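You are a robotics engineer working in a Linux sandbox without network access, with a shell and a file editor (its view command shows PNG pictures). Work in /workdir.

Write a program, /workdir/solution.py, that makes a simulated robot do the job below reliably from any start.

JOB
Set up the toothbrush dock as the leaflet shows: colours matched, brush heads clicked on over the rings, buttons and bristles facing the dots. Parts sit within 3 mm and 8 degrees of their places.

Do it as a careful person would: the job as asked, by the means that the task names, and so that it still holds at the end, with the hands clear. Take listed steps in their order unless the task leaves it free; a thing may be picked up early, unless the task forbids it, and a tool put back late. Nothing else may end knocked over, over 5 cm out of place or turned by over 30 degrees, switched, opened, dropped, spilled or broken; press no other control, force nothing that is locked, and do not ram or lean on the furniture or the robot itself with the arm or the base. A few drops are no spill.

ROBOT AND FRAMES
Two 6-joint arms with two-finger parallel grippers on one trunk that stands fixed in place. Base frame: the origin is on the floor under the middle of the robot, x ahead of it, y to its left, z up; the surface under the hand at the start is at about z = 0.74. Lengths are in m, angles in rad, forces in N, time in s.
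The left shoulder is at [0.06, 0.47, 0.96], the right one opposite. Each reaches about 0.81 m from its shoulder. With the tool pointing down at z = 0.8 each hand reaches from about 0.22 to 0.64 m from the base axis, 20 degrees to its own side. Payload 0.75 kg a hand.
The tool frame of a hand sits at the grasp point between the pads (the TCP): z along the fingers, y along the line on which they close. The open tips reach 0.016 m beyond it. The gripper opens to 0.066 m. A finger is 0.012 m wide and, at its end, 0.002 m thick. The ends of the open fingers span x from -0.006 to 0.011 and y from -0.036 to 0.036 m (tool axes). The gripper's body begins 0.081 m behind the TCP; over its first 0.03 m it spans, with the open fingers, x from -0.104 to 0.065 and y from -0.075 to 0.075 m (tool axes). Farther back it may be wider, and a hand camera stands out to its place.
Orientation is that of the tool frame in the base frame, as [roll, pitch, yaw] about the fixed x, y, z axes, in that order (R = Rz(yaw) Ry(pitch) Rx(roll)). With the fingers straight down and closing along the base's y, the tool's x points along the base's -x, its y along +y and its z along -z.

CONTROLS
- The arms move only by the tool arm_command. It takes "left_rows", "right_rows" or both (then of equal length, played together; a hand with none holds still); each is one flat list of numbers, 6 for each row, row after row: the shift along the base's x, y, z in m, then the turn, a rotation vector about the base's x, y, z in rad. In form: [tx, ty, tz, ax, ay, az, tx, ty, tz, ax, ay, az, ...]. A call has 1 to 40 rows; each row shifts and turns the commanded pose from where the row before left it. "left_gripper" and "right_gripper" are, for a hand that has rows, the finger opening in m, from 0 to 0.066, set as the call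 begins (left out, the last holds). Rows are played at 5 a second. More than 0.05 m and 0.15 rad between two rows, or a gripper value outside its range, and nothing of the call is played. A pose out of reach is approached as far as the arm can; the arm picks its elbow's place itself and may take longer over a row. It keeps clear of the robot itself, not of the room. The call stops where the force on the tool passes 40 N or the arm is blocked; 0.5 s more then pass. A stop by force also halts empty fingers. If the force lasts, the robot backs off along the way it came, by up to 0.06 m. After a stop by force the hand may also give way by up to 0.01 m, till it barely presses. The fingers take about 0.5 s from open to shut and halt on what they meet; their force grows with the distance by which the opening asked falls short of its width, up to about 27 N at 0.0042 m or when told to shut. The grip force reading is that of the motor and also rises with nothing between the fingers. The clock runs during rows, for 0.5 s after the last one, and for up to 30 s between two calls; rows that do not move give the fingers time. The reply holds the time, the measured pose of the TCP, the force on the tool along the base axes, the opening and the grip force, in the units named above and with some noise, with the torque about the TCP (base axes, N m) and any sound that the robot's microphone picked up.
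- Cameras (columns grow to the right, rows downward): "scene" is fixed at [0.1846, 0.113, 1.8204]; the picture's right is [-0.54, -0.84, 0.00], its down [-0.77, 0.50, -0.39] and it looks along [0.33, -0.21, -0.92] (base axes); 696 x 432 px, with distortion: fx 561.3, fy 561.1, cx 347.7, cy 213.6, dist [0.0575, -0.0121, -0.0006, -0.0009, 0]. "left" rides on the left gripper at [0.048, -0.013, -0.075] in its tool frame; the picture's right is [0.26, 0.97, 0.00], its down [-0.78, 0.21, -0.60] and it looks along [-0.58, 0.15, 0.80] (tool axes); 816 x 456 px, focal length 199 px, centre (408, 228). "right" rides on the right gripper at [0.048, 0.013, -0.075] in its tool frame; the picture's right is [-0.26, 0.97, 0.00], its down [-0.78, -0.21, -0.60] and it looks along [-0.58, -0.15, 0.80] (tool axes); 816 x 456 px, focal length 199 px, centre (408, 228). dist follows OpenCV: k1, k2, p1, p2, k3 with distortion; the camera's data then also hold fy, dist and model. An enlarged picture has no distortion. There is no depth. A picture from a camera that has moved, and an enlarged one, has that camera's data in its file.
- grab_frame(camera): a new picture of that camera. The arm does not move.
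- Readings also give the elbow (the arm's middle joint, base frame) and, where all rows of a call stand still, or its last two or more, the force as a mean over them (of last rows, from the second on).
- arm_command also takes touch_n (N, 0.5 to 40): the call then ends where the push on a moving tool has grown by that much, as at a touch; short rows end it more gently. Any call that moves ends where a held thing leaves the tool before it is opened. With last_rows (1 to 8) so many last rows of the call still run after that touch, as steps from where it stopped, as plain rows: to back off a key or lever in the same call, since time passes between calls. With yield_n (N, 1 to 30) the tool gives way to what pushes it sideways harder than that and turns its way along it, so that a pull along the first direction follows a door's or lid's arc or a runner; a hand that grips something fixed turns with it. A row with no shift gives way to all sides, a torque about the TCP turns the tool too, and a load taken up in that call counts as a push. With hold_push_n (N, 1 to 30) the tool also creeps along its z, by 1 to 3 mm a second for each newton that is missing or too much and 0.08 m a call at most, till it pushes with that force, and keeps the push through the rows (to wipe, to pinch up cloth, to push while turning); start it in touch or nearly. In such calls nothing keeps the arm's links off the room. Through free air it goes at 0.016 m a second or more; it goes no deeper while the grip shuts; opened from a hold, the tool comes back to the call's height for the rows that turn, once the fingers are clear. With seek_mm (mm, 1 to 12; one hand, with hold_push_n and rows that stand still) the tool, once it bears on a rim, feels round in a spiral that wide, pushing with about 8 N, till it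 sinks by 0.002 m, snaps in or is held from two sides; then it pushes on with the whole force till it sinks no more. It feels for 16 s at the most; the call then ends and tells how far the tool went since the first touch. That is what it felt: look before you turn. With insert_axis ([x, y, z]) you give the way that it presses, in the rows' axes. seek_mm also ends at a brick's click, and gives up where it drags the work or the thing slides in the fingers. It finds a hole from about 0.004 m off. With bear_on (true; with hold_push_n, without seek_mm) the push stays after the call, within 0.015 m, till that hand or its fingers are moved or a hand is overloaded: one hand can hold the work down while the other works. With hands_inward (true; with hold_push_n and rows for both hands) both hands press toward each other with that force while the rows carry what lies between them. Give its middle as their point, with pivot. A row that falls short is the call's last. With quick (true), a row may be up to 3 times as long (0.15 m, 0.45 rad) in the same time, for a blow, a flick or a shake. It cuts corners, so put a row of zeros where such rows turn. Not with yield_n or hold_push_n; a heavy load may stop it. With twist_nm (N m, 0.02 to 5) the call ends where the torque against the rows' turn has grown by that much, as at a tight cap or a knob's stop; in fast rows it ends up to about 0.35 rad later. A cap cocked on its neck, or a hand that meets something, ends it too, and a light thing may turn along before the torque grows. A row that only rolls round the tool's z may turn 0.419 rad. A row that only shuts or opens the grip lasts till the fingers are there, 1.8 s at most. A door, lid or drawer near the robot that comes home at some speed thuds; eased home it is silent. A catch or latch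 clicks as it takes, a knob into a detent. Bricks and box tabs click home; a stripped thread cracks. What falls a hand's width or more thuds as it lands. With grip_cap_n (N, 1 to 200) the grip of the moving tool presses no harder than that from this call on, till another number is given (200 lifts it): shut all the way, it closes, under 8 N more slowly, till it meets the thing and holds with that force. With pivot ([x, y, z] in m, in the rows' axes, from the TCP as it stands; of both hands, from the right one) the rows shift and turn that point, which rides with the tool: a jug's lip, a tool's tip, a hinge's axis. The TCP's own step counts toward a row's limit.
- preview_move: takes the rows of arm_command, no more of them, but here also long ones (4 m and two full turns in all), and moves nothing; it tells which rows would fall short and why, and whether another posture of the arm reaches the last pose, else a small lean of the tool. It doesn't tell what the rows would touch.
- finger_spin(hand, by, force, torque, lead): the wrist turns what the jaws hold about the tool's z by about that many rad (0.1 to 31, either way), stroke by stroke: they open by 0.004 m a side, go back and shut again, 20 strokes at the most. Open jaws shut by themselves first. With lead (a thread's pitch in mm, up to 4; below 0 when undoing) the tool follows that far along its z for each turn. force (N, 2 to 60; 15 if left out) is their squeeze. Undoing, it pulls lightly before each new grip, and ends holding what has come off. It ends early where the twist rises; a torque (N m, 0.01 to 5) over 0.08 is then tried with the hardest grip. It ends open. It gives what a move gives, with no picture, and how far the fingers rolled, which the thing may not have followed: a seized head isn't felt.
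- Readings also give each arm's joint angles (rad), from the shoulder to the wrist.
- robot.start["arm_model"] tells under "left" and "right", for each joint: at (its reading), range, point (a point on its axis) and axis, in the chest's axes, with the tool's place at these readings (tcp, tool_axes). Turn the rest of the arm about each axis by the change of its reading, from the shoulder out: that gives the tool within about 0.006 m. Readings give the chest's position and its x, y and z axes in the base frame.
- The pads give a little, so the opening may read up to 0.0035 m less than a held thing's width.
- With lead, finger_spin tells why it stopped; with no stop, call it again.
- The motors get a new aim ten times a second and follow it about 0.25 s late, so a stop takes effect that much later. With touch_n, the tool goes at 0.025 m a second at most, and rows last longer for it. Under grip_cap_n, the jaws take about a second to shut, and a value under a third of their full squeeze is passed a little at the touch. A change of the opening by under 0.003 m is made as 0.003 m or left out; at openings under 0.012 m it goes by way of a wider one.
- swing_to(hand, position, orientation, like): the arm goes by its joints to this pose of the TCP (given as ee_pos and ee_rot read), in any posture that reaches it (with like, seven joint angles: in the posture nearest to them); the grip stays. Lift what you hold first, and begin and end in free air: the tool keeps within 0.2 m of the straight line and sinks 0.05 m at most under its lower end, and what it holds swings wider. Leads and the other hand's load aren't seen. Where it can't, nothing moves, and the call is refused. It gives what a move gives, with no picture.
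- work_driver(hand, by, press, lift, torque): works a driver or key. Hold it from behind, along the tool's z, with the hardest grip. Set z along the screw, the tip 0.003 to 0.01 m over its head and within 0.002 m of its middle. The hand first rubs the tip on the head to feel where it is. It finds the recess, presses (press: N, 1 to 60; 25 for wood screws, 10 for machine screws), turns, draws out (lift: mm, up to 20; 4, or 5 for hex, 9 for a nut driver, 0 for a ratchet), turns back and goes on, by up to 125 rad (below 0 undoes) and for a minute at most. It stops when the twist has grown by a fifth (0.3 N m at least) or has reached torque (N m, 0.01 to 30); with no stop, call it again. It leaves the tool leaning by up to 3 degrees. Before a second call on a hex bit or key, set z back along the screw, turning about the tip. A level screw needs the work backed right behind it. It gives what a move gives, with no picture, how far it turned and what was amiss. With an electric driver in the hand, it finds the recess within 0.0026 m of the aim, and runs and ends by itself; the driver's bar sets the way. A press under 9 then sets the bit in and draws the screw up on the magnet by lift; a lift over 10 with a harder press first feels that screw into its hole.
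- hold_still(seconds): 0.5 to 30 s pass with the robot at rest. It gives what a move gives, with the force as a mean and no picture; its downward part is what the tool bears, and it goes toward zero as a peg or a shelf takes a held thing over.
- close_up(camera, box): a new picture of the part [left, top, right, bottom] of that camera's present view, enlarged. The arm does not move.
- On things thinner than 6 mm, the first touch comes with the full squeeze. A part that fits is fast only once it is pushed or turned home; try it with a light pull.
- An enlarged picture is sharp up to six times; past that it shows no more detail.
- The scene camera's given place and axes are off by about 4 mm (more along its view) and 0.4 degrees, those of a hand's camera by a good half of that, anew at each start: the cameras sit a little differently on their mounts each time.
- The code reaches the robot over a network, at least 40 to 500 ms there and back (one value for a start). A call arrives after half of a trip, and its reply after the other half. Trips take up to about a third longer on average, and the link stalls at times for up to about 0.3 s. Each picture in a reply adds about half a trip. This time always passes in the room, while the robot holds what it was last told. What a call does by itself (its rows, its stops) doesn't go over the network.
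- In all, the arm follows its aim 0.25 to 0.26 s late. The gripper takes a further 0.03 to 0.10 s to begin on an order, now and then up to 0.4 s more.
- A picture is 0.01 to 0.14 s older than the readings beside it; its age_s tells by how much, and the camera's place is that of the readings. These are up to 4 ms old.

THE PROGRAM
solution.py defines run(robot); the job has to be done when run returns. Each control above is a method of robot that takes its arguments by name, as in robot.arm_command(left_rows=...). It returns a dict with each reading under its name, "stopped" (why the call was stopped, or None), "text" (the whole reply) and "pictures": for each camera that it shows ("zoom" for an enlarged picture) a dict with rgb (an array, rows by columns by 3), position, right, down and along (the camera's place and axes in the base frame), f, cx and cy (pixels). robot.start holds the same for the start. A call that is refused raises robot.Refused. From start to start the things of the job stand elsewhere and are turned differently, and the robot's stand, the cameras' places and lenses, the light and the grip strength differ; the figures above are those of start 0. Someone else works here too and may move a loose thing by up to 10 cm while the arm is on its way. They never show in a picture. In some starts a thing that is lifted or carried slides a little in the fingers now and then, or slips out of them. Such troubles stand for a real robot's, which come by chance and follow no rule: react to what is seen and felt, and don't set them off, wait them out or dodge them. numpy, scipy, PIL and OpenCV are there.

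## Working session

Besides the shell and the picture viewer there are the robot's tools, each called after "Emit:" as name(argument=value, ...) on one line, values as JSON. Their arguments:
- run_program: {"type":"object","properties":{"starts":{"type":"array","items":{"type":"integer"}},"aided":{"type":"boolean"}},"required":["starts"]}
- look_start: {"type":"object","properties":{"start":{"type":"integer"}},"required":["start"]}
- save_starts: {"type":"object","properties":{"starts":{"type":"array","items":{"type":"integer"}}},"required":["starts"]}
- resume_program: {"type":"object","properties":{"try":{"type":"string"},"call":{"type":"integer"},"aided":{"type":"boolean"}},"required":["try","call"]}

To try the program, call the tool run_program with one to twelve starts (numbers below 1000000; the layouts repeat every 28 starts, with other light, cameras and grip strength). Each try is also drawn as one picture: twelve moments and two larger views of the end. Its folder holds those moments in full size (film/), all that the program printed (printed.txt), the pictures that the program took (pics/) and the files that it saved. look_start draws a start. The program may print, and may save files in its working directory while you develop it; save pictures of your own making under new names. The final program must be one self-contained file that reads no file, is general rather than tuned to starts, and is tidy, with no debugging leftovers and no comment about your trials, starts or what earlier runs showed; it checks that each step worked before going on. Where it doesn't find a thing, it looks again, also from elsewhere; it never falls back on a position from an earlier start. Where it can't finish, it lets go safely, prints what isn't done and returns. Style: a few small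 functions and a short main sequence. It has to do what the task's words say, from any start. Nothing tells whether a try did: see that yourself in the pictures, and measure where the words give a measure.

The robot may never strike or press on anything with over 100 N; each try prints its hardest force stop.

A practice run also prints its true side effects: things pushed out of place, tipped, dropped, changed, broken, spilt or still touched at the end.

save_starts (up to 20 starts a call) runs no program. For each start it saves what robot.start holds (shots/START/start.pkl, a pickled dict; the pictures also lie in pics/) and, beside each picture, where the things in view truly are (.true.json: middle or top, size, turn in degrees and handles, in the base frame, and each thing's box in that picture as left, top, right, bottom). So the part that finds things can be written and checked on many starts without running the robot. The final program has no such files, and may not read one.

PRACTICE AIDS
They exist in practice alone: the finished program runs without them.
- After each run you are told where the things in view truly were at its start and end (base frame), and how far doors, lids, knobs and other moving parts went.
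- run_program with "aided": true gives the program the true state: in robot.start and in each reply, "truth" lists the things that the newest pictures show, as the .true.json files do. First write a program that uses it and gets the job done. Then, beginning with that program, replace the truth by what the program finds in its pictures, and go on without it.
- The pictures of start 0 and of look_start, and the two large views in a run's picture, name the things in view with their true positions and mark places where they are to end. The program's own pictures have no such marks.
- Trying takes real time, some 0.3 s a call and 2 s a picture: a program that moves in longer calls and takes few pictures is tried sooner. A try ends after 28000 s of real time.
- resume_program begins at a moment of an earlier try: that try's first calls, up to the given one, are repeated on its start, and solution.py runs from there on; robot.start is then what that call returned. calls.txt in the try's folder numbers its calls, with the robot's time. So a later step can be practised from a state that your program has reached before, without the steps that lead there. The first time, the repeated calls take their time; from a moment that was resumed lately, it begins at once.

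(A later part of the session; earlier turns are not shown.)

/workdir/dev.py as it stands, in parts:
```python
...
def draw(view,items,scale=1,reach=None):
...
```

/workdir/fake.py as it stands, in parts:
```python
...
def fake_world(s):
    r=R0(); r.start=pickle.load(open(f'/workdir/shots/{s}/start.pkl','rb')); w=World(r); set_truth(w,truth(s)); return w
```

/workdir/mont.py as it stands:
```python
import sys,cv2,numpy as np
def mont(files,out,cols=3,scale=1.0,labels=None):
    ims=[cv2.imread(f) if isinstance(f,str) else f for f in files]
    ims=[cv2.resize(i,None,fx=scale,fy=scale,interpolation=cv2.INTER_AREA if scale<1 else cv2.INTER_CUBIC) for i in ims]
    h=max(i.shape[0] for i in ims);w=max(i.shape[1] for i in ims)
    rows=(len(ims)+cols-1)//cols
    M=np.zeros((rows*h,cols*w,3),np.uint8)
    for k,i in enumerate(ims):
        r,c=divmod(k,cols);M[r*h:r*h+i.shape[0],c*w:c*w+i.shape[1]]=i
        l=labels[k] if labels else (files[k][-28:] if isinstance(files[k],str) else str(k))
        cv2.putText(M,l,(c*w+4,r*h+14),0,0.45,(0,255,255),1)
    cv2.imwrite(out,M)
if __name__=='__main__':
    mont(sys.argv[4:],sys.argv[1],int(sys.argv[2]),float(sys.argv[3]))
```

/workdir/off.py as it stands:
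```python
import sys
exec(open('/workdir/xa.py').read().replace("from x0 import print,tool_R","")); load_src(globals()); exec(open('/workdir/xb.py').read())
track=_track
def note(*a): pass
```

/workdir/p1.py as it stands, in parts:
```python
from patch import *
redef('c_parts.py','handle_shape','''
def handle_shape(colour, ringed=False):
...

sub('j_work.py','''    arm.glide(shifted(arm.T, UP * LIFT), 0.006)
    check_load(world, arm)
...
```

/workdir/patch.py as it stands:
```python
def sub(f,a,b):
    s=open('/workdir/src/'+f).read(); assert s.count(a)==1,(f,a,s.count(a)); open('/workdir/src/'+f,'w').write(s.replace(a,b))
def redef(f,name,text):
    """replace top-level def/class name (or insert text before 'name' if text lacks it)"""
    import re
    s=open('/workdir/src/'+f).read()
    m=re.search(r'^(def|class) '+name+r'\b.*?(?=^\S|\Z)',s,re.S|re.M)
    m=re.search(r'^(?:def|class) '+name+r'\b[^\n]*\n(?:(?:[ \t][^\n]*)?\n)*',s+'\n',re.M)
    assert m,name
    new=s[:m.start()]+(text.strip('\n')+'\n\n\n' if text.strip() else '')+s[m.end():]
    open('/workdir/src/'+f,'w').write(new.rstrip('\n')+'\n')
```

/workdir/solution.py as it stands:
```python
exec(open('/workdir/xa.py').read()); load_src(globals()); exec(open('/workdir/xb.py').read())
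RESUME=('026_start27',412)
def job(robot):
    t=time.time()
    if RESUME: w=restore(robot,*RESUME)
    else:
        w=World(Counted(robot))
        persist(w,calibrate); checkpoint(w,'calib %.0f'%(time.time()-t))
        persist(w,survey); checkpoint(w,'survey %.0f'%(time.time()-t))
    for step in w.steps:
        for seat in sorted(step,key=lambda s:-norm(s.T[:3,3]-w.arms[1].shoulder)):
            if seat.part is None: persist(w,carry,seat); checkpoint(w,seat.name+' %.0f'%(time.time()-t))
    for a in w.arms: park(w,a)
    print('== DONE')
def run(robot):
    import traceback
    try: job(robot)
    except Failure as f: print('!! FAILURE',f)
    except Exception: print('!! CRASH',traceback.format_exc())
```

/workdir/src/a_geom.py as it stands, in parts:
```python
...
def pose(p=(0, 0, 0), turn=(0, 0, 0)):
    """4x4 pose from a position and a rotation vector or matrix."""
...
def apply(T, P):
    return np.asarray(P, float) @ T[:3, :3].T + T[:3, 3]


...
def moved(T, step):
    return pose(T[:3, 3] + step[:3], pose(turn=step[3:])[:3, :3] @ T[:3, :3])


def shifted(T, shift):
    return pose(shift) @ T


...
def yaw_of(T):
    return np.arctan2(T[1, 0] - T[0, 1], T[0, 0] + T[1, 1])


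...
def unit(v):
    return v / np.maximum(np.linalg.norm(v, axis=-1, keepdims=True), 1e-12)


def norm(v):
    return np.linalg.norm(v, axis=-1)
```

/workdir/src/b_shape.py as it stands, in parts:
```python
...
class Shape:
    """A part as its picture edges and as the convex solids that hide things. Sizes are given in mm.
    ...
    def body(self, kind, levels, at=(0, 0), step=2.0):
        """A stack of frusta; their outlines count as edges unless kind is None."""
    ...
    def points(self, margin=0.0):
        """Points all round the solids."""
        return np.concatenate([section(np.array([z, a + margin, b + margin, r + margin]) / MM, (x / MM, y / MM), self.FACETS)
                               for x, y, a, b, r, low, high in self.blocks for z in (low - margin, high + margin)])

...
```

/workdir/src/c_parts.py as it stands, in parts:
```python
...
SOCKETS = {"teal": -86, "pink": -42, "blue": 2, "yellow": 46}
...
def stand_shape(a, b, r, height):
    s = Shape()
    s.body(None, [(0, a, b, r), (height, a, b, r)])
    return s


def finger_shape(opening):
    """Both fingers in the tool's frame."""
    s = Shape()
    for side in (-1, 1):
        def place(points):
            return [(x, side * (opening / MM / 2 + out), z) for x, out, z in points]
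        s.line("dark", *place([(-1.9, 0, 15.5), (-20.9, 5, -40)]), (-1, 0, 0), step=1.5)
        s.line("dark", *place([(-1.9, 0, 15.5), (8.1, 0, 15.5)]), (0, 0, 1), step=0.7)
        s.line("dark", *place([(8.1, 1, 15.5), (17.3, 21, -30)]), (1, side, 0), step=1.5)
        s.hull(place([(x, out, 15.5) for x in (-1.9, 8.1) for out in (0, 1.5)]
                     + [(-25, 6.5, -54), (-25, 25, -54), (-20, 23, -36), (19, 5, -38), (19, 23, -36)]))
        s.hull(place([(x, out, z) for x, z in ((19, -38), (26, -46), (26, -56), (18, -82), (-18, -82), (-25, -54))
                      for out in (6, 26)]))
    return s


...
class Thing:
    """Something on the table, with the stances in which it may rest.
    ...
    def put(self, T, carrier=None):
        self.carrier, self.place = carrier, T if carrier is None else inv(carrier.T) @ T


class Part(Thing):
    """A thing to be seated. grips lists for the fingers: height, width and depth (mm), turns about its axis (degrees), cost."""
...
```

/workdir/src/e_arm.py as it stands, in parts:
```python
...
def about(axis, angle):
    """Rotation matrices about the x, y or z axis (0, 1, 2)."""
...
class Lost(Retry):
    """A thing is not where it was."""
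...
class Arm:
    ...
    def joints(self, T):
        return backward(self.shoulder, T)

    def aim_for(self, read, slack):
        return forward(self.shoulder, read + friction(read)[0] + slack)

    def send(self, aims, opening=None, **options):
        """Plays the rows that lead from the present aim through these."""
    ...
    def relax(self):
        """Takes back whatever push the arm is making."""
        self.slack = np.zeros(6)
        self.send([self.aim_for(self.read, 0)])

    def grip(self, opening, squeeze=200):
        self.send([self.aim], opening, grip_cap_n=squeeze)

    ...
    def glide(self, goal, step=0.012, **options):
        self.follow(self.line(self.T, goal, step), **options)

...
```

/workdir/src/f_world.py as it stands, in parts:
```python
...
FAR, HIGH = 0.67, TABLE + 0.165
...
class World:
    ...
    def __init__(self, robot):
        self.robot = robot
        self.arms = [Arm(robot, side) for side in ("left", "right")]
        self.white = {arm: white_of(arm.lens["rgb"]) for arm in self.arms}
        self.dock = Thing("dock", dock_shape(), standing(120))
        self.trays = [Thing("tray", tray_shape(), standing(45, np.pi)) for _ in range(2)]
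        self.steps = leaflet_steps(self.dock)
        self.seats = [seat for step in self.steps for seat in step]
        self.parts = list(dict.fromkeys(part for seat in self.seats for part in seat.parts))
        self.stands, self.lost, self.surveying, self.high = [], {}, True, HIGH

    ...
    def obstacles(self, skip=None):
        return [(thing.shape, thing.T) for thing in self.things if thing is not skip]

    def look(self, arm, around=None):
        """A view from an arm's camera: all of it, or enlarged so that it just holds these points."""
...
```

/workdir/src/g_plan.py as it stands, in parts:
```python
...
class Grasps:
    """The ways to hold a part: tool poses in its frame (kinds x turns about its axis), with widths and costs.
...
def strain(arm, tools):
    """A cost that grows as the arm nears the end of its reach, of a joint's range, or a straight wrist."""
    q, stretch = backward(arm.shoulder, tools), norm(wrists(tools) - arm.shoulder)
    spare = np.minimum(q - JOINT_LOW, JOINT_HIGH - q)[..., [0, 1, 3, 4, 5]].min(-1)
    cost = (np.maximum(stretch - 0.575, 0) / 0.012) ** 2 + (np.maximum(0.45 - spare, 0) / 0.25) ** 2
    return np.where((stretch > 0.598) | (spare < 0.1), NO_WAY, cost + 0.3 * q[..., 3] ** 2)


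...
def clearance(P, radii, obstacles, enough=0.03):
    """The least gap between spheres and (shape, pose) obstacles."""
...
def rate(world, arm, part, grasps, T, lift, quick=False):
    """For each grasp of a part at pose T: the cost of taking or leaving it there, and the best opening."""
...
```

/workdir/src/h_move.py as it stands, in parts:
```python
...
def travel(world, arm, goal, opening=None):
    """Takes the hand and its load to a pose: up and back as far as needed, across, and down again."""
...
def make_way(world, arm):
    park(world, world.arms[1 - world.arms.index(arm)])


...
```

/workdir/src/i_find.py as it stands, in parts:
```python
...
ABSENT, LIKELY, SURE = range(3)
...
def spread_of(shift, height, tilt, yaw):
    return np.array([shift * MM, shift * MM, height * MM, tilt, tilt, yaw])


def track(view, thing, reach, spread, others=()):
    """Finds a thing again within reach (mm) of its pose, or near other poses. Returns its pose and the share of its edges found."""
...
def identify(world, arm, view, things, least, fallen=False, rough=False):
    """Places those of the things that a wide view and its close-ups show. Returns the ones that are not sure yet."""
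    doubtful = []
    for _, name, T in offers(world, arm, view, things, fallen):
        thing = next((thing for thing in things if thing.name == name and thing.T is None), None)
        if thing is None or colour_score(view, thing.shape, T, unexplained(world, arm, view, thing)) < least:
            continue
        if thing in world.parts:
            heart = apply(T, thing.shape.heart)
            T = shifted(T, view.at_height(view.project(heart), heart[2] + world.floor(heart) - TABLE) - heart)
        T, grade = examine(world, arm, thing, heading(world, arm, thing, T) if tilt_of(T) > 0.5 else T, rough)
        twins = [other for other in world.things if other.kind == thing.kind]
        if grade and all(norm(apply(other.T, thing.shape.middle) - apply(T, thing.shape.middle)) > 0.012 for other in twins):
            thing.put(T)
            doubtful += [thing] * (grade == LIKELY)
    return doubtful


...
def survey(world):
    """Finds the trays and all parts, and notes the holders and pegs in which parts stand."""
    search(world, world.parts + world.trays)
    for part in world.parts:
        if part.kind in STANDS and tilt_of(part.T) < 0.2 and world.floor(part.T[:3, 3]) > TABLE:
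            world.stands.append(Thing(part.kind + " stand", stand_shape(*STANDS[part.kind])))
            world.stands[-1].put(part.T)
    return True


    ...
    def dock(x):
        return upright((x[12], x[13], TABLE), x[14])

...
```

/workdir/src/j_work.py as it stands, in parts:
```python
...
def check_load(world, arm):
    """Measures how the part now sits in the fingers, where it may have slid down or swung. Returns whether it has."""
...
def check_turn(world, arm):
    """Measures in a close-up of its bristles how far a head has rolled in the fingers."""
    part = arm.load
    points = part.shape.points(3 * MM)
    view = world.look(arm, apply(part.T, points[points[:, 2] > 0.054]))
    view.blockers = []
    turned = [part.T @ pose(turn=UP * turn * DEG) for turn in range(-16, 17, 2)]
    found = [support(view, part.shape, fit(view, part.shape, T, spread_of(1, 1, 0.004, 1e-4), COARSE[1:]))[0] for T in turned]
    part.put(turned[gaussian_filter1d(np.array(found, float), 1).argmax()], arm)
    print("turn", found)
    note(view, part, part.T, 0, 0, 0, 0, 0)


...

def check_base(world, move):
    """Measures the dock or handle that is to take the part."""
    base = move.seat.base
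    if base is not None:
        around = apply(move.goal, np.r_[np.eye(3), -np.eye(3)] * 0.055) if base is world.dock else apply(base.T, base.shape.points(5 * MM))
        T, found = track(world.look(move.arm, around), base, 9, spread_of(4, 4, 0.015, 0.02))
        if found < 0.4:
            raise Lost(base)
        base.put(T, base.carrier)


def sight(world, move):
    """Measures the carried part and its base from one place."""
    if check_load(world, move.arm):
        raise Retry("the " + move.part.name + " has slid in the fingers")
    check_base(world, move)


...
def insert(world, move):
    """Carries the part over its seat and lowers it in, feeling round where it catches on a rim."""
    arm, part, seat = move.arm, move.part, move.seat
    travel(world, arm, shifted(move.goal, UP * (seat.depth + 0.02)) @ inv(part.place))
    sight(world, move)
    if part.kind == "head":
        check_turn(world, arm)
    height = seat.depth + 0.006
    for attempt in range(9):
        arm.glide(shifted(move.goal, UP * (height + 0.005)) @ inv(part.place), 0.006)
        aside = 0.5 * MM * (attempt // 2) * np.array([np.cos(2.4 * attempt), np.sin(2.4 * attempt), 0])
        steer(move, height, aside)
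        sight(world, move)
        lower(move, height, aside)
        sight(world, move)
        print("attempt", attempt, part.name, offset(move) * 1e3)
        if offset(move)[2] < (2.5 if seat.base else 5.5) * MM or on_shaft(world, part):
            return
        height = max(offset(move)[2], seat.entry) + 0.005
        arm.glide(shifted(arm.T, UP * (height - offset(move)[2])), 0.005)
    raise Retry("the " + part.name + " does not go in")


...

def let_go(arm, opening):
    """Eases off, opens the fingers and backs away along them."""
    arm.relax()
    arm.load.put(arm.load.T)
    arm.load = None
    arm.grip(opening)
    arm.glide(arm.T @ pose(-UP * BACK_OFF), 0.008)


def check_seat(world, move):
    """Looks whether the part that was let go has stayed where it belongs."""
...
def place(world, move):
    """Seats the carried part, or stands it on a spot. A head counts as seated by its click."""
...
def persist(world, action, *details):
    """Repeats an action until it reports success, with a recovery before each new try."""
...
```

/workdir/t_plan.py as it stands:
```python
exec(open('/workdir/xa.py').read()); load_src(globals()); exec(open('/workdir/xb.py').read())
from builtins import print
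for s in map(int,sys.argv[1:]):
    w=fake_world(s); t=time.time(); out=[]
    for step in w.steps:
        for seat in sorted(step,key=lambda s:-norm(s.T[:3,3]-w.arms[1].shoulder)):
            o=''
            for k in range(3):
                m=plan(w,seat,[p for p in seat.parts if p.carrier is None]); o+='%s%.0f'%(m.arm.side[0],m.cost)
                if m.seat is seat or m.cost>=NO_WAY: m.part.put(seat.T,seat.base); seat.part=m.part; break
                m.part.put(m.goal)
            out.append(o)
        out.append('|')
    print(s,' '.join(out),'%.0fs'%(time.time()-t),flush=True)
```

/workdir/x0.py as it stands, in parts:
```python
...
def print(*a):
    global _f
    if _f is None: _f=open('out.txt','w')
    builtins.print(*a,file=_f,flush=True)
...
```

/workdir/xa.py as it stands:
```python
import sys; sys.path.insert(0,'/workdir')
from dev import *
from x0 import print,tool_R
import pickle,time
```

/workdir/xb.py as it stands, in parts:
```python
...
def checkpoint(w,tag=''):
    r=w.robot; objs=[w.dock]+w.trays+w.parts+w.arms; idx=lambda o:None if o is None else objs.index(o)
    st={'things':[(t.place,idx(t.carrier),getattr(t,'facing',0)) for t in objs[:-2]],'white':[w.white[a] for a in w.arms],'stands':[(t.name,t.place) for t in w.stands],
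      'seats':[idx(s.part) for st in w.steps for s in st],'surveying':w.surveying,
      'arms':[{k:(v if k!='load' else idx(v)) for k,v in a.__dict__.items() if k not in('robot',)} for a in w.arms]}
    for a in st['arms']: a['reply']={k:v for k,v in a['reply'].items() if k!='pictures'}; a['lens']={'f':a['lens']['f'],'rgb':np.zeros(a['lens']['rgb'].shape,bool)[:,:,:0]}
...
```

View /workdir/runs/027_start27/film.png

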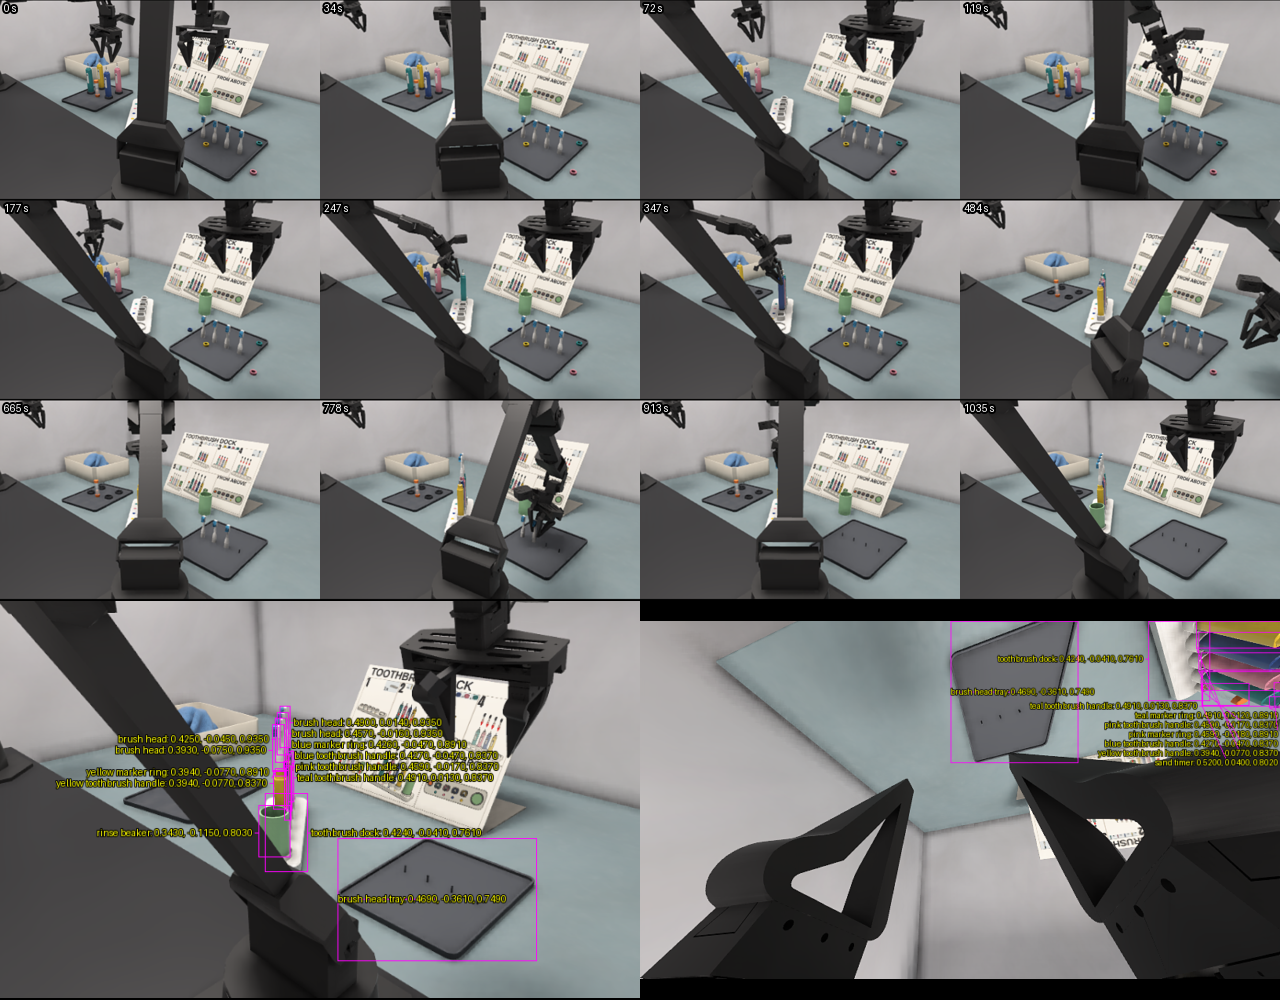

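```bash
cd /workdir && grep -E "^  t0(3[5-9]|4[0-9]|5[0-2]) " runs/027_start27/out.txt | cut -c1-150; python3 mont.py v/a.png 2 1 runs/027_start27/t041.jpg runs/027_start27/t042.jpg runs/027_start27/t044.jpg runs/027_start27/t046.jpg runs/027_start27/t008.jpg runs/027_start27/t022.jpg
```

```text
  t035 c525 pink handle 0.86 [  0.1   0.5   0.6   3.2 -10.5   2.6] z2.4 TRUE [ 2.7  0.4 -0.1] dyaw -0.4 tilt 0
  t036 c526 head 0.84 [  0.3   2.   -1.7 -13.9  -1.8  53.8] z2.6 TRUE [1.1 1.1 0.6] dyaw 0.5 tilt 0
  t037 c528 head 0.86 [  2.2   4.1   2.7   9.2   1.2 -19. ] z4.2 TRUE [ 0.5 -2.1  1.8] dyaw -0.5 tilt 0
  t038 c530 head 0.76 [-0.3  0.3 -0.  -2.4 -6.3 -5.2] z2.8 TRUE [ 1.1 -2.5  1.8] dyaw -0.2 tilt 0
  t039 c532 head 0.74 [ 0.1 -0.2  0.7  1.1  3.8 -7.6] z2.5 TRUE [ 0.9 -2.3  1.2] dyaw 0.3 tilt 0
  t040 c534 head 0.72 [-0.1  0.1  0.1  1.6 -0.1  1.2] z1.9 TRUE [ 1.  -2.3  1. ] dyaw 0.2 tilt 0
  t041 c538 head 0.75 [  0.1   0.4   0.5  22.4  23.  -10.4] z1.6 TRUE [ 0.3 -0.4  1. ] dyaw -9.1 tilt 0
  t042 c540 head 0.75 [ 0.1 -0.5  0.8  5.3  0.1 -5.5] z1.6 TRUE [1.3 2.7 0.5] dyaw -8.2 tilt 3
  t043 c541 blue handle 0.63 [  3.4   2.3  -1.1   7.5 -13.3  -3.2] z3.6 TRUE [ 3.  -0.9  1.2] dyaw -0.3 tilt 0
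  t044 c542 head no 0/0/0 col -0.01 z3.3 at [423.3 -49.  932. ] yaw -144 tilt 0 lead 0 TRUE [ 1.4  2.8 -0. ] dyaw -2.2 tilt 3
  t045 c545 head 0.71 [ -0.   -0.1  -0.  -31.   -4.7  -5.6] z1.6 TRUE [1.8 0.6 0.3] dyaw -2.0 tilt 3
  t046 c546 blue handle 0.64 [ 0.2  1.1 -0.   6.4 -1.  -3.1] z3.3 TRUE [ 2.9 -1.5  1.2] dyaw -0.1 tilt 0
  t047 c555 head 0.73 [ 0.  -0.1  0.  -2.6 -2.  -1.6] z1.6 TRUE [1.8 1.4 0.2] dyaw -1.7 tilt 2
  t048 c556 blue handle 0.59 [-0.  -0.4  0.6  1.   0.6  0.8] z3.1 TRUE [ 2.9 -1.   0.7] dyaw -0.2 tilt 0
  t049 c560 head 0.75 [-0.   0.   0.   0.6 -0.6 -3.3] z1.5 TRUE [ 1.3  0.6 -0.2] dyaw -1.9 tilt 1
  t050 c561 blue handle 0.58 [ 0.  -0.5 -0.4 -7.8 -1.9  0.3] z3.1 TRUE [ 3.  -1.1  1.1] dyaw -0.2 tilt 0
  t051 c565 head 0.72 [ -0.1   0.4  -0.5 -12.8  -0.6  -9.2] z1.5 TRUE [ 1.4 -0.1  1.3] dyaw -1.6 tilt 1
  t052 c566 blue handle 0.58 [-0.1  0.8  0.4 -4.1  4.7  0.3] z2.9 TRUE [ 2.7 -1.2  0.7] dyaw -0.2 tilt 1
```

View /workdir/v/a.png

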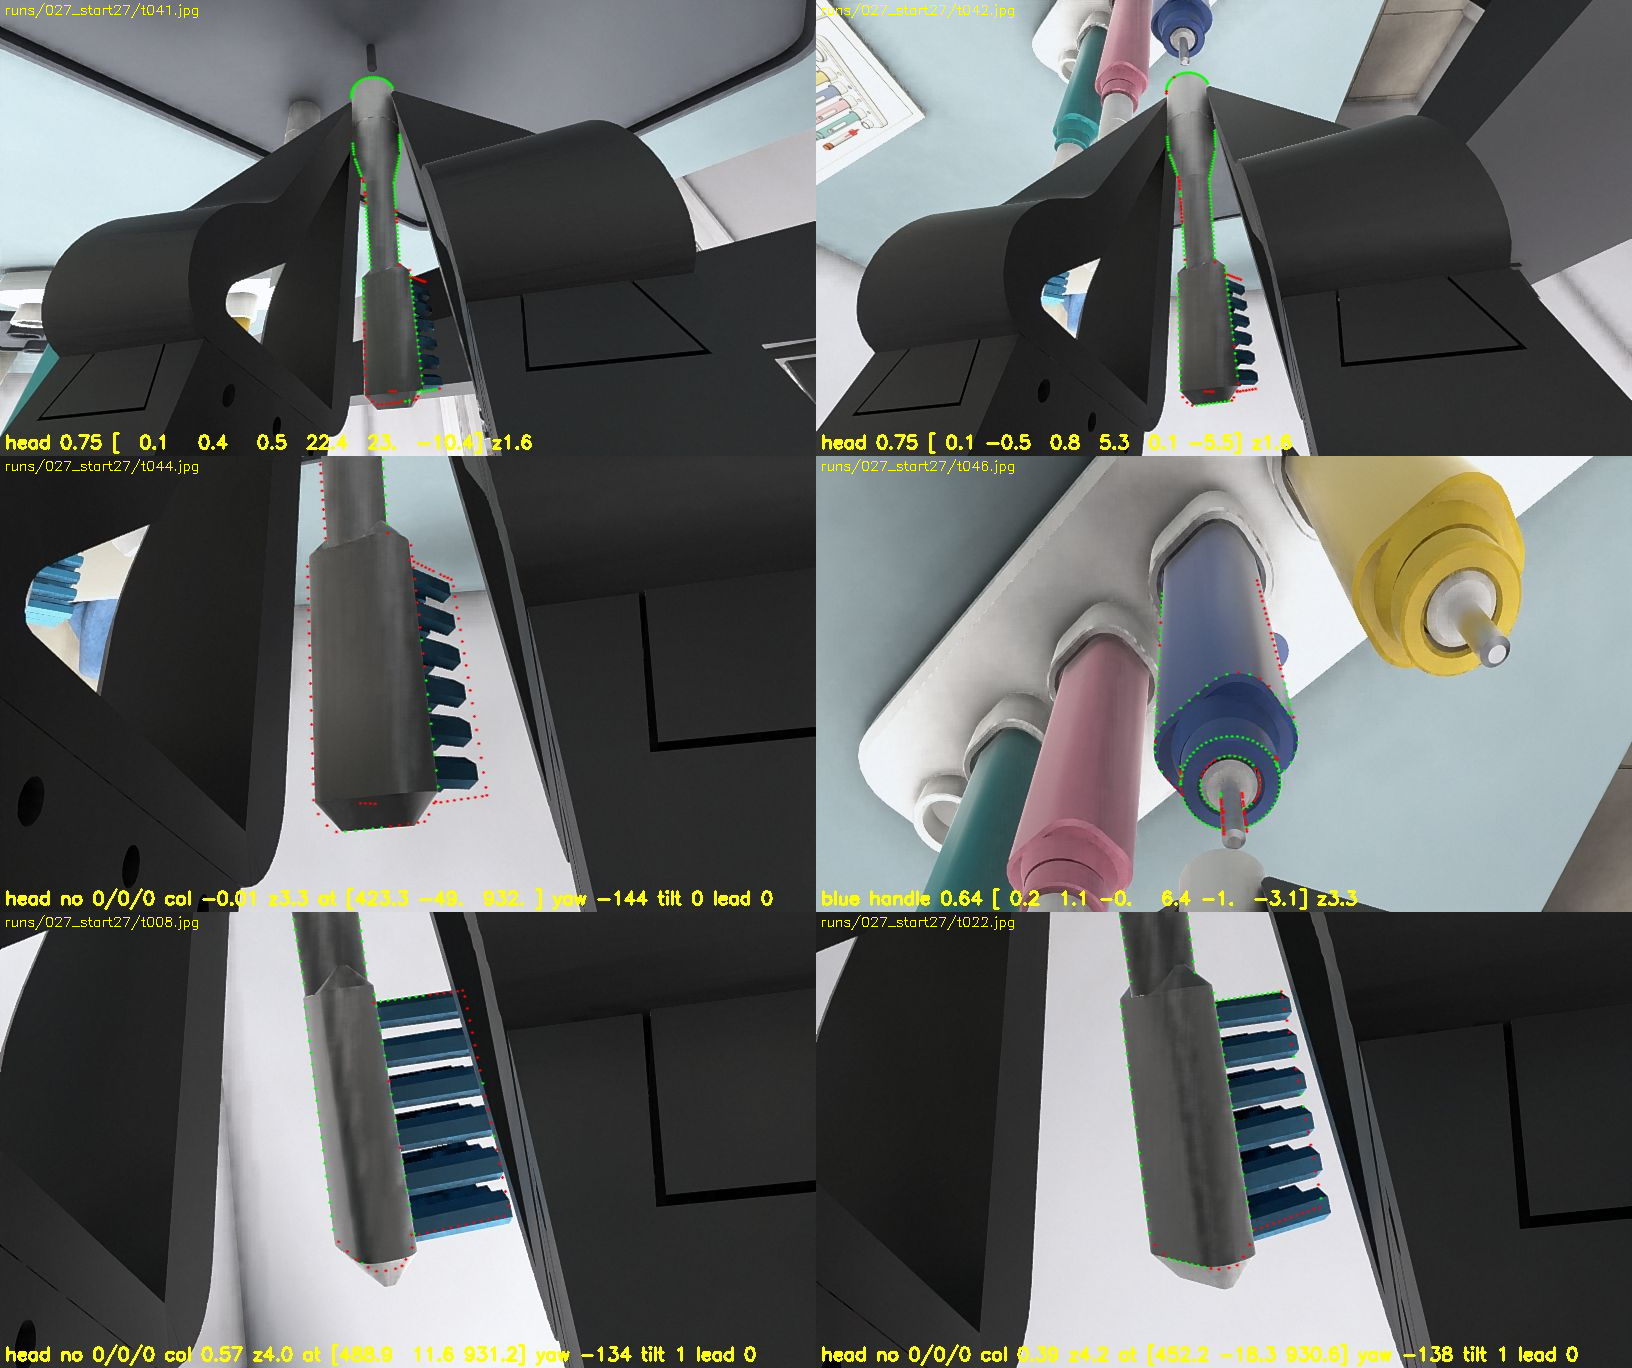

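```bash
cd /workdir && python3 - <<'E'
from patch import *
sub('j_work.py','''    travel(world, arm, shifted(move.goal, UP * (seat.depth + 0.02)) @ inv(part.place))
    sight(world, move)
    if part.kind == "head":
        check_turn(world, arm)
''','''    travel(world, arm, shifted(move.goal, UP * (seat.depth + 0.02)) @ inv(part.place))
    if part.kind == "head":
        check_load(world, arm)
        check_turn(world, arm)
    sight(world, move)
''')
sub('j_work.py','''    print("turn", found)
''','''    print("turn", np.array(found))
''')
E
sed -i 's/m.part.put(seat.T,seat.base); seat.part=m.part; break/seat.fill(m.part,seat.T); break/' t_plan.py
(timeout 570 python3 t_plan.py $(seq 0 2 27) > o1.txt 2>&1 &  timeout 570 python3 t_plan.py $(seq 1 2 27) > o2.txt 2>&1; wait); sort -n o1.txt o2.txt
```

```text
0 l10r0 l10r0 l10r0 l10r0 | r2 r2 r4 r2 | r6 r5 r4 r2 | r10l1 l16r1 | 77s
1 l10r0 l10r0 l10r0 l8 | r2 r2 r3 r2 | r2 r2 r2 r2 | r3 l1 | 57s
2 l10r0 l4 l0 l0 | r2 r2 r3 r2 | r2 r2 r2 r2 | r5 l1 | 32s
3 l10r0 l10r0 l2 l1 | r3 r7 r2 r2 | r2 r2 r2 r2 | r1 r1 | 53s
4 l1 l7 l5 l5 | r3 r2 r2 r2 | r4 r2 r2 r2 | l5 r0 | 21s
5 l5 l9 l5 l0 | r2 r2 r2 r2 | r2 r2 r2 r2 | r7 r0 | 23s
6 l2 l11 l12 l9r0 | r3 r2 r2 r2 | r4 r3 r2 r2 | l1 r1 | 31s
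7 l7 l10 l9r0 l6 | r3 r2 r2 r2 | r5 r3 r2 r2 | r10l1 l3 | 39s
8 l3 l1 l0 l0 | r4 r3 r3 r2 | r6 r4 r4 r3 | r1000 l1 | 23s
9 l10r0 l9 l10r0 l6 | r2 r4 r3 r2 | r2 r2 r2 r2 | r8 l1 | 55s
10 l2 l11 l10 l9r0 | r4 r3 r2 r2 | r6 r4 r3 r2 | l1 r0 | 33s
11 l1 l6 l10r0 l6 | r6 r5 r2 r2 | r2 r2 r2 r2 | r10l0 l5 | 42s
12 l10r0 l9r0 l9r0 l10r0 | r3 r2 r2 r2 | r7 r4 r3 r2 | r17l8 r2 | 75s
13 l0 l1 l5 l8 | r2 r2 r7 r2 | r3 r3 r3 r2 | l1 r1 | 20s
14 l10r0 l8 l10r0 l10r0 | r2 r2 r2 r2 | r3 r2 r2 r2 | r10 l1 | 64s
15 l10r0 l10r0 l9r0 l10r0 | r3 r4 r2 r2 | r5 r3 r2 r2 | r19l9 r4 | 74s
16 l2 l15l3 l14r5 l14r5 | r2 r4 r2 r4 | r3 r3 r3 r4 | l1 r0 | 53s
17 l10r0 l10r0 r4 l5 | r2 r2 r2 r2 | r2 r2 r2 r2 | l1000 r0 | 43s
18 l11 l4 l0 l1 | r7 r4 r3 r6 | r7 r5 r4 r2 | r1002 l1 | 19s
19 l2 l14l3 l14r5 l12r3 | r3 r2 r2 r2 | r4 r3 r3 r3 | l1 r0 | 55s
20 l9r0 l14r5 l9r0 l14r5 | r2 r3 r4 r2 | r3 r3 r3 r7 | r1 r1 | 78s
21 l1 l1 l1 l1 | l2 l6 r4 r3 | r11l2 r11l2 r12l3 r13r3 | r9l0 l10r1 | 60s
22 l6 l3 l0 l0 | r2 r3 r2 r2 | r2 r2 r2 r2 | r3 l1 | 25s
```

```bash
cd /workdir && (timeout 570 python3 t_plan.py 23 25 27 > o1.txt 2>&1 &  timeout 570 python3 t_plan.py 24 26 > o2.txt 2>&1; wait); sort -n o1.txt o2.txt; cat > t_lay.py <<'E'
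exec(open('/workdir/off.py').read())
from builtins import print
for s in range(28):
    w=fake_world(s); b=w.steps[3][0]; t=w.steps[3][1]
    d=lambda p:min(norm((p-a.shoulder)[:2]) for a in w.arms)
    print(s,'dock',w.dock.T[:2,3]*1e3,'%.0f'%(yaw_of(w.dock.T)/DEG),'beaker seat',b.T[:2,3]*1e3,'%.0f'%(d(b.T[:3,3])*1e3),'timer seat',t.T[:2,3]*1e3,'%.0f'%(d(t.T[:3,3])*1e3),'beaker',b.parts[0].T[:2,3]*1e3,'%.0f'%(d(b.parts[0].T[:3,3])*1e3))
print([a.shoulder for a in w.arms])
E
python3 t_lay.py
```

```text
23 l0 l4 l10r0 l10r0 | r3 r2 r6 r3 | r2 r2 r2 r2 | l1 r28 | 62s
24 l10r0 l10r0 l10r0 l10r0 | r2 r2 r2 r2 | r2 r2 r2 r2 | r10l0 l10r1 | 94s
25 l2 l1 l0 l0 | r3 r3 r2 r2 | r3 r2 r2 r2 | r8 l1 | 26s
26 l3 l1 l0 l0 | r7 r3 r3 r2 | r5 r4 r4 r3 | r1000 l1 | 25s
27 l0 l7 l5 l5 | r3 r2 r2 r3 | r4 r3 r2 r2 | l1 r0 | 25s
0 dock [525. -69.] 63 beaker seat [574.9  29. ] 678 timer seat [ 462.5 -178.5] 497 beaker [ 604. -337.] 560
1 dock [475. -89.] -1 beaker seat [585.  -90.9] 647 timer seat [349.1 -80.8] 485 beaker [ 638. -224.] 628
2 dock [492. -39.] -26 beaker seat [590.9 -87.2] 655 timer seat [381.4  21.6] 552 beaker [ 698. -272.] 668
3 dock [447. -95.] -7 beaker seat [ 556.2 -108.4] 614 timer seat [322.7 -73.7] 476 beaker [ 549. -305.] 516
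4 dock [448. -36.] -157 beaker seat [346.7 -79. ] 485 timer seat [566.3   7.7] 686 beaker [ 632. -319.] 592
5 dock [424. -39.] 177 beaker seat [314.2 -33.2] 506 timer seat [549.5 -51.6] 644 beaker [ 636. -402.] 580
6 dock [504. -84.] -115 beaker seat [ 457.5 -183.7] 490 timer seat [562.7  27.7] 670 beaker [ 678. -260.] 653
7 dock [472. -16.] 36 beaker seat [561.   48.7] 655 timer seat [366.5 -85.2] 492 beaker [ 636. -342.] 590
8 dock [495.  61.] 3 beaker seat [604.8  66.8] 678 timer seat [368.9  60.4] 513 beaker [ 569. -407.] 513
9 dock [458. -53.] 15 beaker seat [564.3 -24.5] 673 timer seat [334.7 -79.8] 477 beaker [ 585. -327.] 544
10 dock [530. -58.] -105 beaker seat [ 501.5 -164.3] 537 timer seat [568.4  62.2] 652 beaker [ 636. -341.] 590
11 dock [389. -60.] 53 beaker seat [455.2  27.8] 593 timer seat [ 308.4 -157. ] 400 beaker [ 553. -339.] 510
12 dock [554. -98.] 49 beaker seat [626.2 -15. ] 726 timer seat [ 466.8 -189.2] 494 beaker [ 590. -385.] 537
13 dock [446. -31.] -58 beaker seat [ 504.3 -124.3] 563 timer seat [384.3  79. ] 508 beaker [ 663. -225.] 651
14 dock [439. -70.] 24 beaker seat [539.5 -25.3] 654 timer seat [ 321.5 -115.8] 440 beaker [ 636. -346.] 589
15 dock [530. -80.] 34 beaker seat [621.2 -18.5] 720 timer seat [ 422.2 -145.5] 486 beaker [ 685. -296.] 649
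16 dock [547. -97.] -56 beaker seat [ 608.5 -188.2] 617 timer seat [481.5  10.8] 623 beaker [ 602. -346.] 556
17 dock [454. -63.] -175 beaker seat [344.4 -72.6] 489 timer seat [580. -58.] 663 beaker [ 631. -355.] 582
18 dock [542.  32.] -2 beaker seat [651.9  28.2] 739 timer seat [416.3  42.4] 557 beaker [ 691. -326.] 647
19 dock [542. -62.] -75 beaker seat [ 570.5 -168.3] 593 timer seat [515.2  61.3] 612 beaker [ 618. -364.] 568
20 dock [ 559. -125.] 125 beaker seat [495.9 -34.9] 616 timer seat [ 626.4 -231.7] 614 beaker [ 687. -425.] 629
21 dock [473. 147.] 109 beaker seat [437.2 251. ] 436 timer seat [508.3  25.9] 631 beaker [ 545. -165.] 573
22 dock [456. -14.] -5 beaker seat [565.6 -23.6] 674 timer seat [331.   3.] 540 beaker [ 555. -185.] 571
23 dock [ 439. -116.] -80 beaker seat [ 458.1 -224.3] 468 timer seat [423.    9.1] 587 beaker [ 739. -386.] 684
24 dock [416. -93.] 68 beaker seat [457.2   9. ] 608 timer seat [ 363.2 -207.6] 401 beaker [ 608. -414.] 551
25 dock [448.  28.] -1 beaker seat [558.   26.1] 667 timer seat [322.1  36.2] 507 beaker [ 595. -202.] 598
26 dock [497.  52.] -6 beaker seat [606.4  40.5] 695 timer seat [372.3  71.1] 507 beaker [ 636. -398.] 581
27 dock [424. -41.] -137 beaker seat [ 343.6 -116. ] 453 timer seat [520.2  40.5] 629 beaker [ 634. -192.] 638
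[array([0.1, 0.5, 1. ]), array([ 0.1, -0.5,  1. ])]
```

```bash
cd /workdir && cat > src/k_dock.py <<'E'


# ---------------------------------------------------------------- bringing the dock within reach

GYRATION = 0.085


def dragged(T, hook, direction, home):
    """The poses that the dock takes as one of its points is drawn along, while it stays near its home pose."""
    poses = []
    while norm(gap(home, T)[:3]) < 0.036 and norm(gap(home, T)[3:]) < 21 * DEG:
        poses.append(T)
        swing = np.cross(UP, apply(T, hook) - T[:3, 3]) / GYRATION
        shift = np.linalg.solve(np.eye(3) + np.outer(swing, swing), 2 * MM * direction)
        T = moved(T, np.r_[shift, UP * (swing @ shift) / GYRATION])
    return poses


def end_cost(world, T):
    """What it would cost to fill the harder of the two end seats, with the dock at T and the brushes on it."""
    brushes, now = Thing("brushes", brushes_shape()), world.dock.T
    brushes.put(now, world.dock)
    world.stands.append(brushes)
    world.dock.put(T)
    seat = max(world.steps[-1], key=lambda seat: seat.T[0, 3])
    part = seat.parts[0]
    cost = min(rate(world, arm, part, Grasps(part), shifted(seat.T, UP * 4 * MM), seat.depth + HOVER)[0].min() for arm in world.arms)
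    world.dock.put(now)
    world.stands.pop()
    return cost


def best_drag(world, home):
    """The cost after the best drag of the dock, the point to hook, and its way."""
    dock, found = world.dock, []
    outline = np.array([(x, y, 8) for x in range(-140, 141, 14) for y in (-36, 36)]) * MM
    for x in SOCKETS.values():
        hook = np.array([x, 6, 31]) * MM
        for angle in np.arange(90, 271, 30) * DEG:
            poses = dragged(dock.T, hook, about(2, angle)[:, 0], home)
            free = clearance(np.array([apply(T, outline) for T in poses]), np.full(len(outline), 8 * MM), world.obstacles(skip=dock))
            T = poses[np.argmax(np.r_[free[1:] < min(free[0], 0.012) - MM, True])]
            found.append((end_cost(world, T), hook, apply(T, hook) - apply(dock.T, hook), gap(dock.T, T)))
    return sorted(found, key=lambda drag: drag[0])
E
python3 - <<'E'
from patch import *
sub('c_parts.py','''def finger_shape(opening):''','''def brushes_shape():
    """The room that the four finished brushes take up on the dock."""
    s = Shape()
    for x in SOCKETS.values():
        s.body(None, [(22, 13), (146, 13)], (x, 6))
        s.body(None, [(146, 9), (235, 9)], (x, 6))
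    return s


def finger_shape(opening):''')
E
cat > t_dr.py <<'E'
exec(open('/workdir/off.py').read())
from builtins import print
for s in map(int,sys.argv[1:]):
    w=fake_world(s); t=time.time(); c=end_cost(w,w.dock.T)
    print(s,'now %.1f'%c,end=' ')
    if c>6:
        for d in best_drag(w,w.dock.T)[:2]: print('| %.1f hook %.0f way'%(d[0],d[1][0]*1e3),d[2][:2]*1e3,d[3][:2]*1e3,'%.0f deg'%(d[3][5]/DEG),end=' ')
    print('%.0fs'%(time.time()-t),flush=True)
E
(timeout 570 python3 t_dr.py $(seq 0 2 27) > o1.txt 2>&1 &  timeout 570 python3 t_dr.py $(seq 1 2 27) > o2.txt 2>&1; wait); sort -n o1.txt o2.txt
```

```text
0 now 0.5 0s
1 now 2.0 0s
2 now 1.0 0s
3 now 0.8 0s
4 now 3.8 0s
5 now 5.3 0s
6 now 1.3 0s
7 now 0.6 0s
8 now 1000.0 | 1.8 hook -86 way [  0.2 -62. ] [ -4.8 -31.7] 21 deg | 2.5 hook 46 way [-29.5  17. ] [-28.2  11.8] 7 deg 4s
9 now 4.3 0s
10 now 0.7 0s
11 now 0.1 0s
12 now 8.0 | 0.7 hook 46 way [-39.9  23. ] [-30.5  18.2] 13 deg | 0.9 hook 46 way [-21.   36.3] [-13.8  32.4] 10 deg 3s
13 now 0.1 0s
14 now 2.0 0s
15 now 5.3 0s
16 now 0.1 0s
17 now 1000.0 | 2.5 hook -86 way [-30.1 -51.9] [-26.1 -24.3] -19 deg | 3.2 hook -86 way [ -0.2 -62. ] [  4.8 -31.7] -21 deg 3s
18 now 1000.0 | 5.8 hook 46 way [-21.  -36.4] [-21.1 -28.1] -10 deg | 6.5 hook 46 way [ -0.1 -46. ] [  0.1 -35.5] -13 deg 2s
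19 now 0.1 0s
20 now 1.3 0s
21 now 0.9 0s
22 now 2.1 0s
23 now 0.1 1s
24 now 0.1 0s
25 now 4.3 0s
26 now 1000.0 | 2.0 hook 46 way [-21.  -36.4] [-20.5 -27.8] -11 deg | 2.4 hook 46 way [ -0.1 -46. ] [  0.9 -35.6] -13 deg 4s
27 now 1.3 0s
```

```bash
cd /workdir && cat > src/k_dock.py <<'E'


# ---------------------------------------------------------------- bringing the dock within reach

GYRATION = 0.1


def end_cost(world, T):
    """What it would cost to fill the far one of the end seats, with the dock at T and the brushes on it."""
    brushes, now = Thing("brushes", brushes_shape()), world.dock.T
    brushes.put(T)
    world.stands.append(brushes)
    world.dock.put(T)
    seat = max(world.steps[-1], key=lambda seat: seat.T[0, 3])
    part = seat.parts[0]
    cost = min(rate(world, arm, part, Grasps(part), shifted(seat.T, UP * 4 * MM), seat.depth + HOVER)[0].min() for arm in world.arms)
    world.dock.put(now)
    world.stands.pop()
    return cost


def dragged(world, socket, direction, home):
    """Where the dock gets when a socket is drawn along, until it is in the way of something or far enough from home."""
    outline = np.array([(x, y, 8) for x in range(-140, 141, 14) for y in (-36, 36)]) * MM

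    def excess(T):
        free = clearance(apply(T, outline), np.full(len(outline), 8 * MM), world.obstacles(skip=world.dock))
        return np.array([norm(gap(home, T)[:3]) / 0.036, norm(gap(home, T)[3:]) / (20 * DEG), 2 - free / 0.012])

    T = world.dock.T
    limit = np.maximum(excess(T) + 0.01, 1)
    while True:
        swing = np.cross(UP, (T @ socket.place)[:3, 3] - T[:3, 3]) / GYRATION
        shift = np.linalg.solve(np.eye(3) + np.outer(swing, swing), 2 * MM * direction)
        ahead = moved(T, np.r_[shift, UP * (swing @ shift) / GYRATION])
        if (excess(ahead) > limit).any():
            return T
        T = ahead


def drags(world, home):
    """Yields the ways to drag the dock: cost, arm, socket, grasp, and how far to draw."""
    for x in SOCKETS.values():
        socket = Part("socket", stand_shape(17, 15, 11, 19), (), [(13, 37, 8, (0, 180), 0)])
        socket.put(world.dock.T @ pose((x * MM, 6 * MM, DOCK_FLOOR)), world.dock)
        grasps = Grasps(socket)
        takes = {arm: rate(world, arm, socket, grasps, socket.T, 0)[0] + grasps.costs for arm in world.arms}
        for angle in np.arange(90, 271, 30) * DEG:
            T = dragged(world, socket, about(2, angle)[:, 0], home)
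            way, gain = gap(socket.T, T @ socket.place)[:3], end_cost(world, T)
            for arm, take in takes.items():
                costs = take + strain(arm, shifted(socket.T, way) @ grasps.poses)
                yield gain + 0.2 * costs.min(), arm, socket, grasps.poses.reshape(-1, 4, 4)[costs.argmin()], way


def pull(arm, way):
    """Moves the tool along a way against whatever holds it back."""
    start, bias = arm.T, 0
    for done in np.arange(1, 25) * 0.008:
        q = arm.joints(shifted(start, unit(way) * min(done, norm(way))))
        arm.send([arm.aim_for(q - arm.offset, bias)])
        bias += 0.4 * (q - arm.q)
        print("  pull", gap(start, arm.T) * 1e3, arm.reply[arm.side + "_wrist_force"], arm.width)
        if gap(start, arm.T)[:3] @ unit(way) > norm(way) - 3 * MM:
            return


def bring_near(world):
    """Draws the empty dock a little way over the table if its far seat would be hard to reach. Returns whether it can stay."""
    dock, now = world.dock, end_cost(world, world.dock.T)
    if now < 7:
        return True
    cost, arm, socket, grasp, way = min(drags(world, world.home), key=lambda drag: drag[0])
    print(">> drag", now, cost, arm.side, socket.place[:3, 3] * 1e3, way * 1e3, "lean %.0f" % (np.arccos(-grasp[2, 2]) / DEG))
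    if cost > min(now - 3, 100):
        return True
    make_way(world, arm)
    travel(world, arm, socket.T @ grasp @ pose(-UP * BACK_OFF), 0.05)
    check_base(world, arm, dock, socket.T)
    for _ in range(2):
        arm.glide(socket.T @ grasp, 0.008)
    arm.grip(0)
    with suppress(Retry):
        if abs(arm.width - 0.03) < 4 * MM:
            pull(arm, way)
    world.lost[dock] = dock.T
    open_and_leave(arm, 0.05)
E
python3 - <<'E'
from patch import *
redef('j_work.py','check_base','''
def check_base(world, arm, base, near):
    """Measures again a handle, or the dock near a pose."""
    if base is not None:
        around = apply(near, np.r_[np.eye(3), -np.eye(3)] * 0.055) if base is world.dock else apply(base.T, base.shape.points(5 * MM))
        T, found = track(world.look(arm, around), base, 9, spread_of(4, 4, 0.015, 0.02))
        if found < 0.4:
            raise Lost(base)
        base.put(T, base.carrier)
''')
sub('j_work.py','''has slid in the fingers")
    check_base(world, move)''','''has slid in the fingers")
    check_base(world, move.arm, move.seat.base, move.goal)''')
sub('j_work.py','''        check_base(world, move)
    T, found''','''        check_base(world, move.arm, seat.base, move.goal)
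    T, found''')
redef('j_work.py','let_go','''
def let_go(arm, opening):
    """Eases off, opens the fingers and backs away along them."""
    arm.relax()
    if arm.load:
        arm.load.put(arm.load.T)
        arm.load = None
    arm.grip(opening)
    arm.glide(arm.T @ pose(-UP * BACK_OFF), 0.008)
''')
sub('k_dock.py','open_and_leave','let_go')
sub('i_find.py','''            world.stands[-1].put(part.T)
''','''            world.stands[-1].put(part.T)
    world.home = world.dock.T
''')
sub('f_world.py','''self.stands, self.lost, self.surveying, self.high = [], {}, True, HIGH''','''self.stands, self.lost, self.surveying, self.high, self.home = [], {}, True, HIGH, None''')
s=open('solution.py').read()
s=s.replace("RESUME=('026_start27',412)","RESUME=None").replace("""    for step in w.steps:""","""    if w.steps[0][0].part is None and w.steps[0][-1].part is None:
        w.home=w.dock.T; persist(w,bring_near); checkpoint(w,'near %.0f'%(time.time()-t))
    for step in w.steps:""")
open('solution.py','w').write(s)
E
cat > t_dr.py <<'E'
exec(open('/workdir/off.py').read())
from builtins import print
for s in map(int,sys.argv[1:]):
    w=fake_world(s); t=time.time(); c=end_cost(w,w.dock.T)
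    print(s,'now %.1f'%c,end=' ')
    if c>6:
        for d in sorted(drags(w,w.dock.T),key=lambda d:d[0])[:2]: print('| %.1f %s hook %.0f way'%(d[0],d[1].side,d[2].place[0,3]*1e3),d[4][:2]*1e3,"lean %.0f" % (np.arccos(-d[3][2, 2]) / DEG),end=' ')
    print('%.0fs'%(time.time()-t),flush=True)
E
python3 t_dr.py 8 12 17 18 26
```

```text
8 now 1000.0 | 3.2 left hook -86 way [  0.1 -60. ] lean 30 | 3.6 right hook -86 way [  0.1 -60. ] lean 40 5s
12 now 8.0 | 1.6 right hook 46 way [-36.4  21. ] lean 40 | 1.9 right hook 46 way [-20.   34.6] lean 40 4s
17 now 1000.0 | 3.9 right hook -86 way [-26.1 -45. ] lean 30 | 4.1 right hook -86 way [ -0.1 -60. ] lean 30 5s
18 now 1000.0 | 208.1 left hook 46 way [-20.  -34.6] lean 40 | 406.7 right hook 46 way [-20.  -34.6] lean 30 3s
26 now 1000.0 | 3.7 left hook 46 way [-20.  -34.6] lean 40 | 4.6 left hook -86 way [-25.9 -45. ] lean 15 5s
```

```bash
cd /workdir && python3 - <<'E'
from patch import *
sub('k_dock.py','[(13, 37, 8, (0, 180), 0)]','[(13, 39, 8, (0, 15, 30, 150, 165, 180, 195, 210, 330, 345), 0)]')
sub('k_dock.py','if abs(arm.width - 0.03) < 4 * MM:','if abs(arm.width - 0.032) < 6 * MM:')
E
python3 t_dr.py 8 12 17 18 26
```

```text
8 now 1000.0 | 3.1 left hook -86 way [  0.1 -60. ] lean 30 | 3.4 right hook -86 way [  0.1 -60. ] lean 30 6s
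12 now 8.0 | 1.4 right hook 46 way [-36.4  21. ] lean 40 | 1.7 right hook 46 way [-20.   34.6] lean 40 4s
17 now 1000.0 | 3.7 right hook -86 way [-26.1 -45. ] lean 30 | 3.9 right hook -86 way [ -0.1 -60. ] lean 30 5s
18 now 1000.0 | 7.9 left hook 46 way [-20.  -34.6] lean 40 | 207.0 right hook 46 way [-20.  -34.6] lean 40 3s
26 now 1000.0 | 3.5 left hook 46 way [-20.  -34.6] lean 40 | 4.4 left hook -86 way [-25.9 -45. ] lean 15 5s
```

```bash
cd /workdir && python3 - <<'E'
from patch import *
sub('i_find.py','doubtful += [thing] * (grade == LIKELY)','doubtful += [thing] * (grade == LIKELY and thing.kind != "tray")')
E
python3 -c "
exec(open('/workdir/solution.py').read())
print('ok')"
```

```text
(no output)
```

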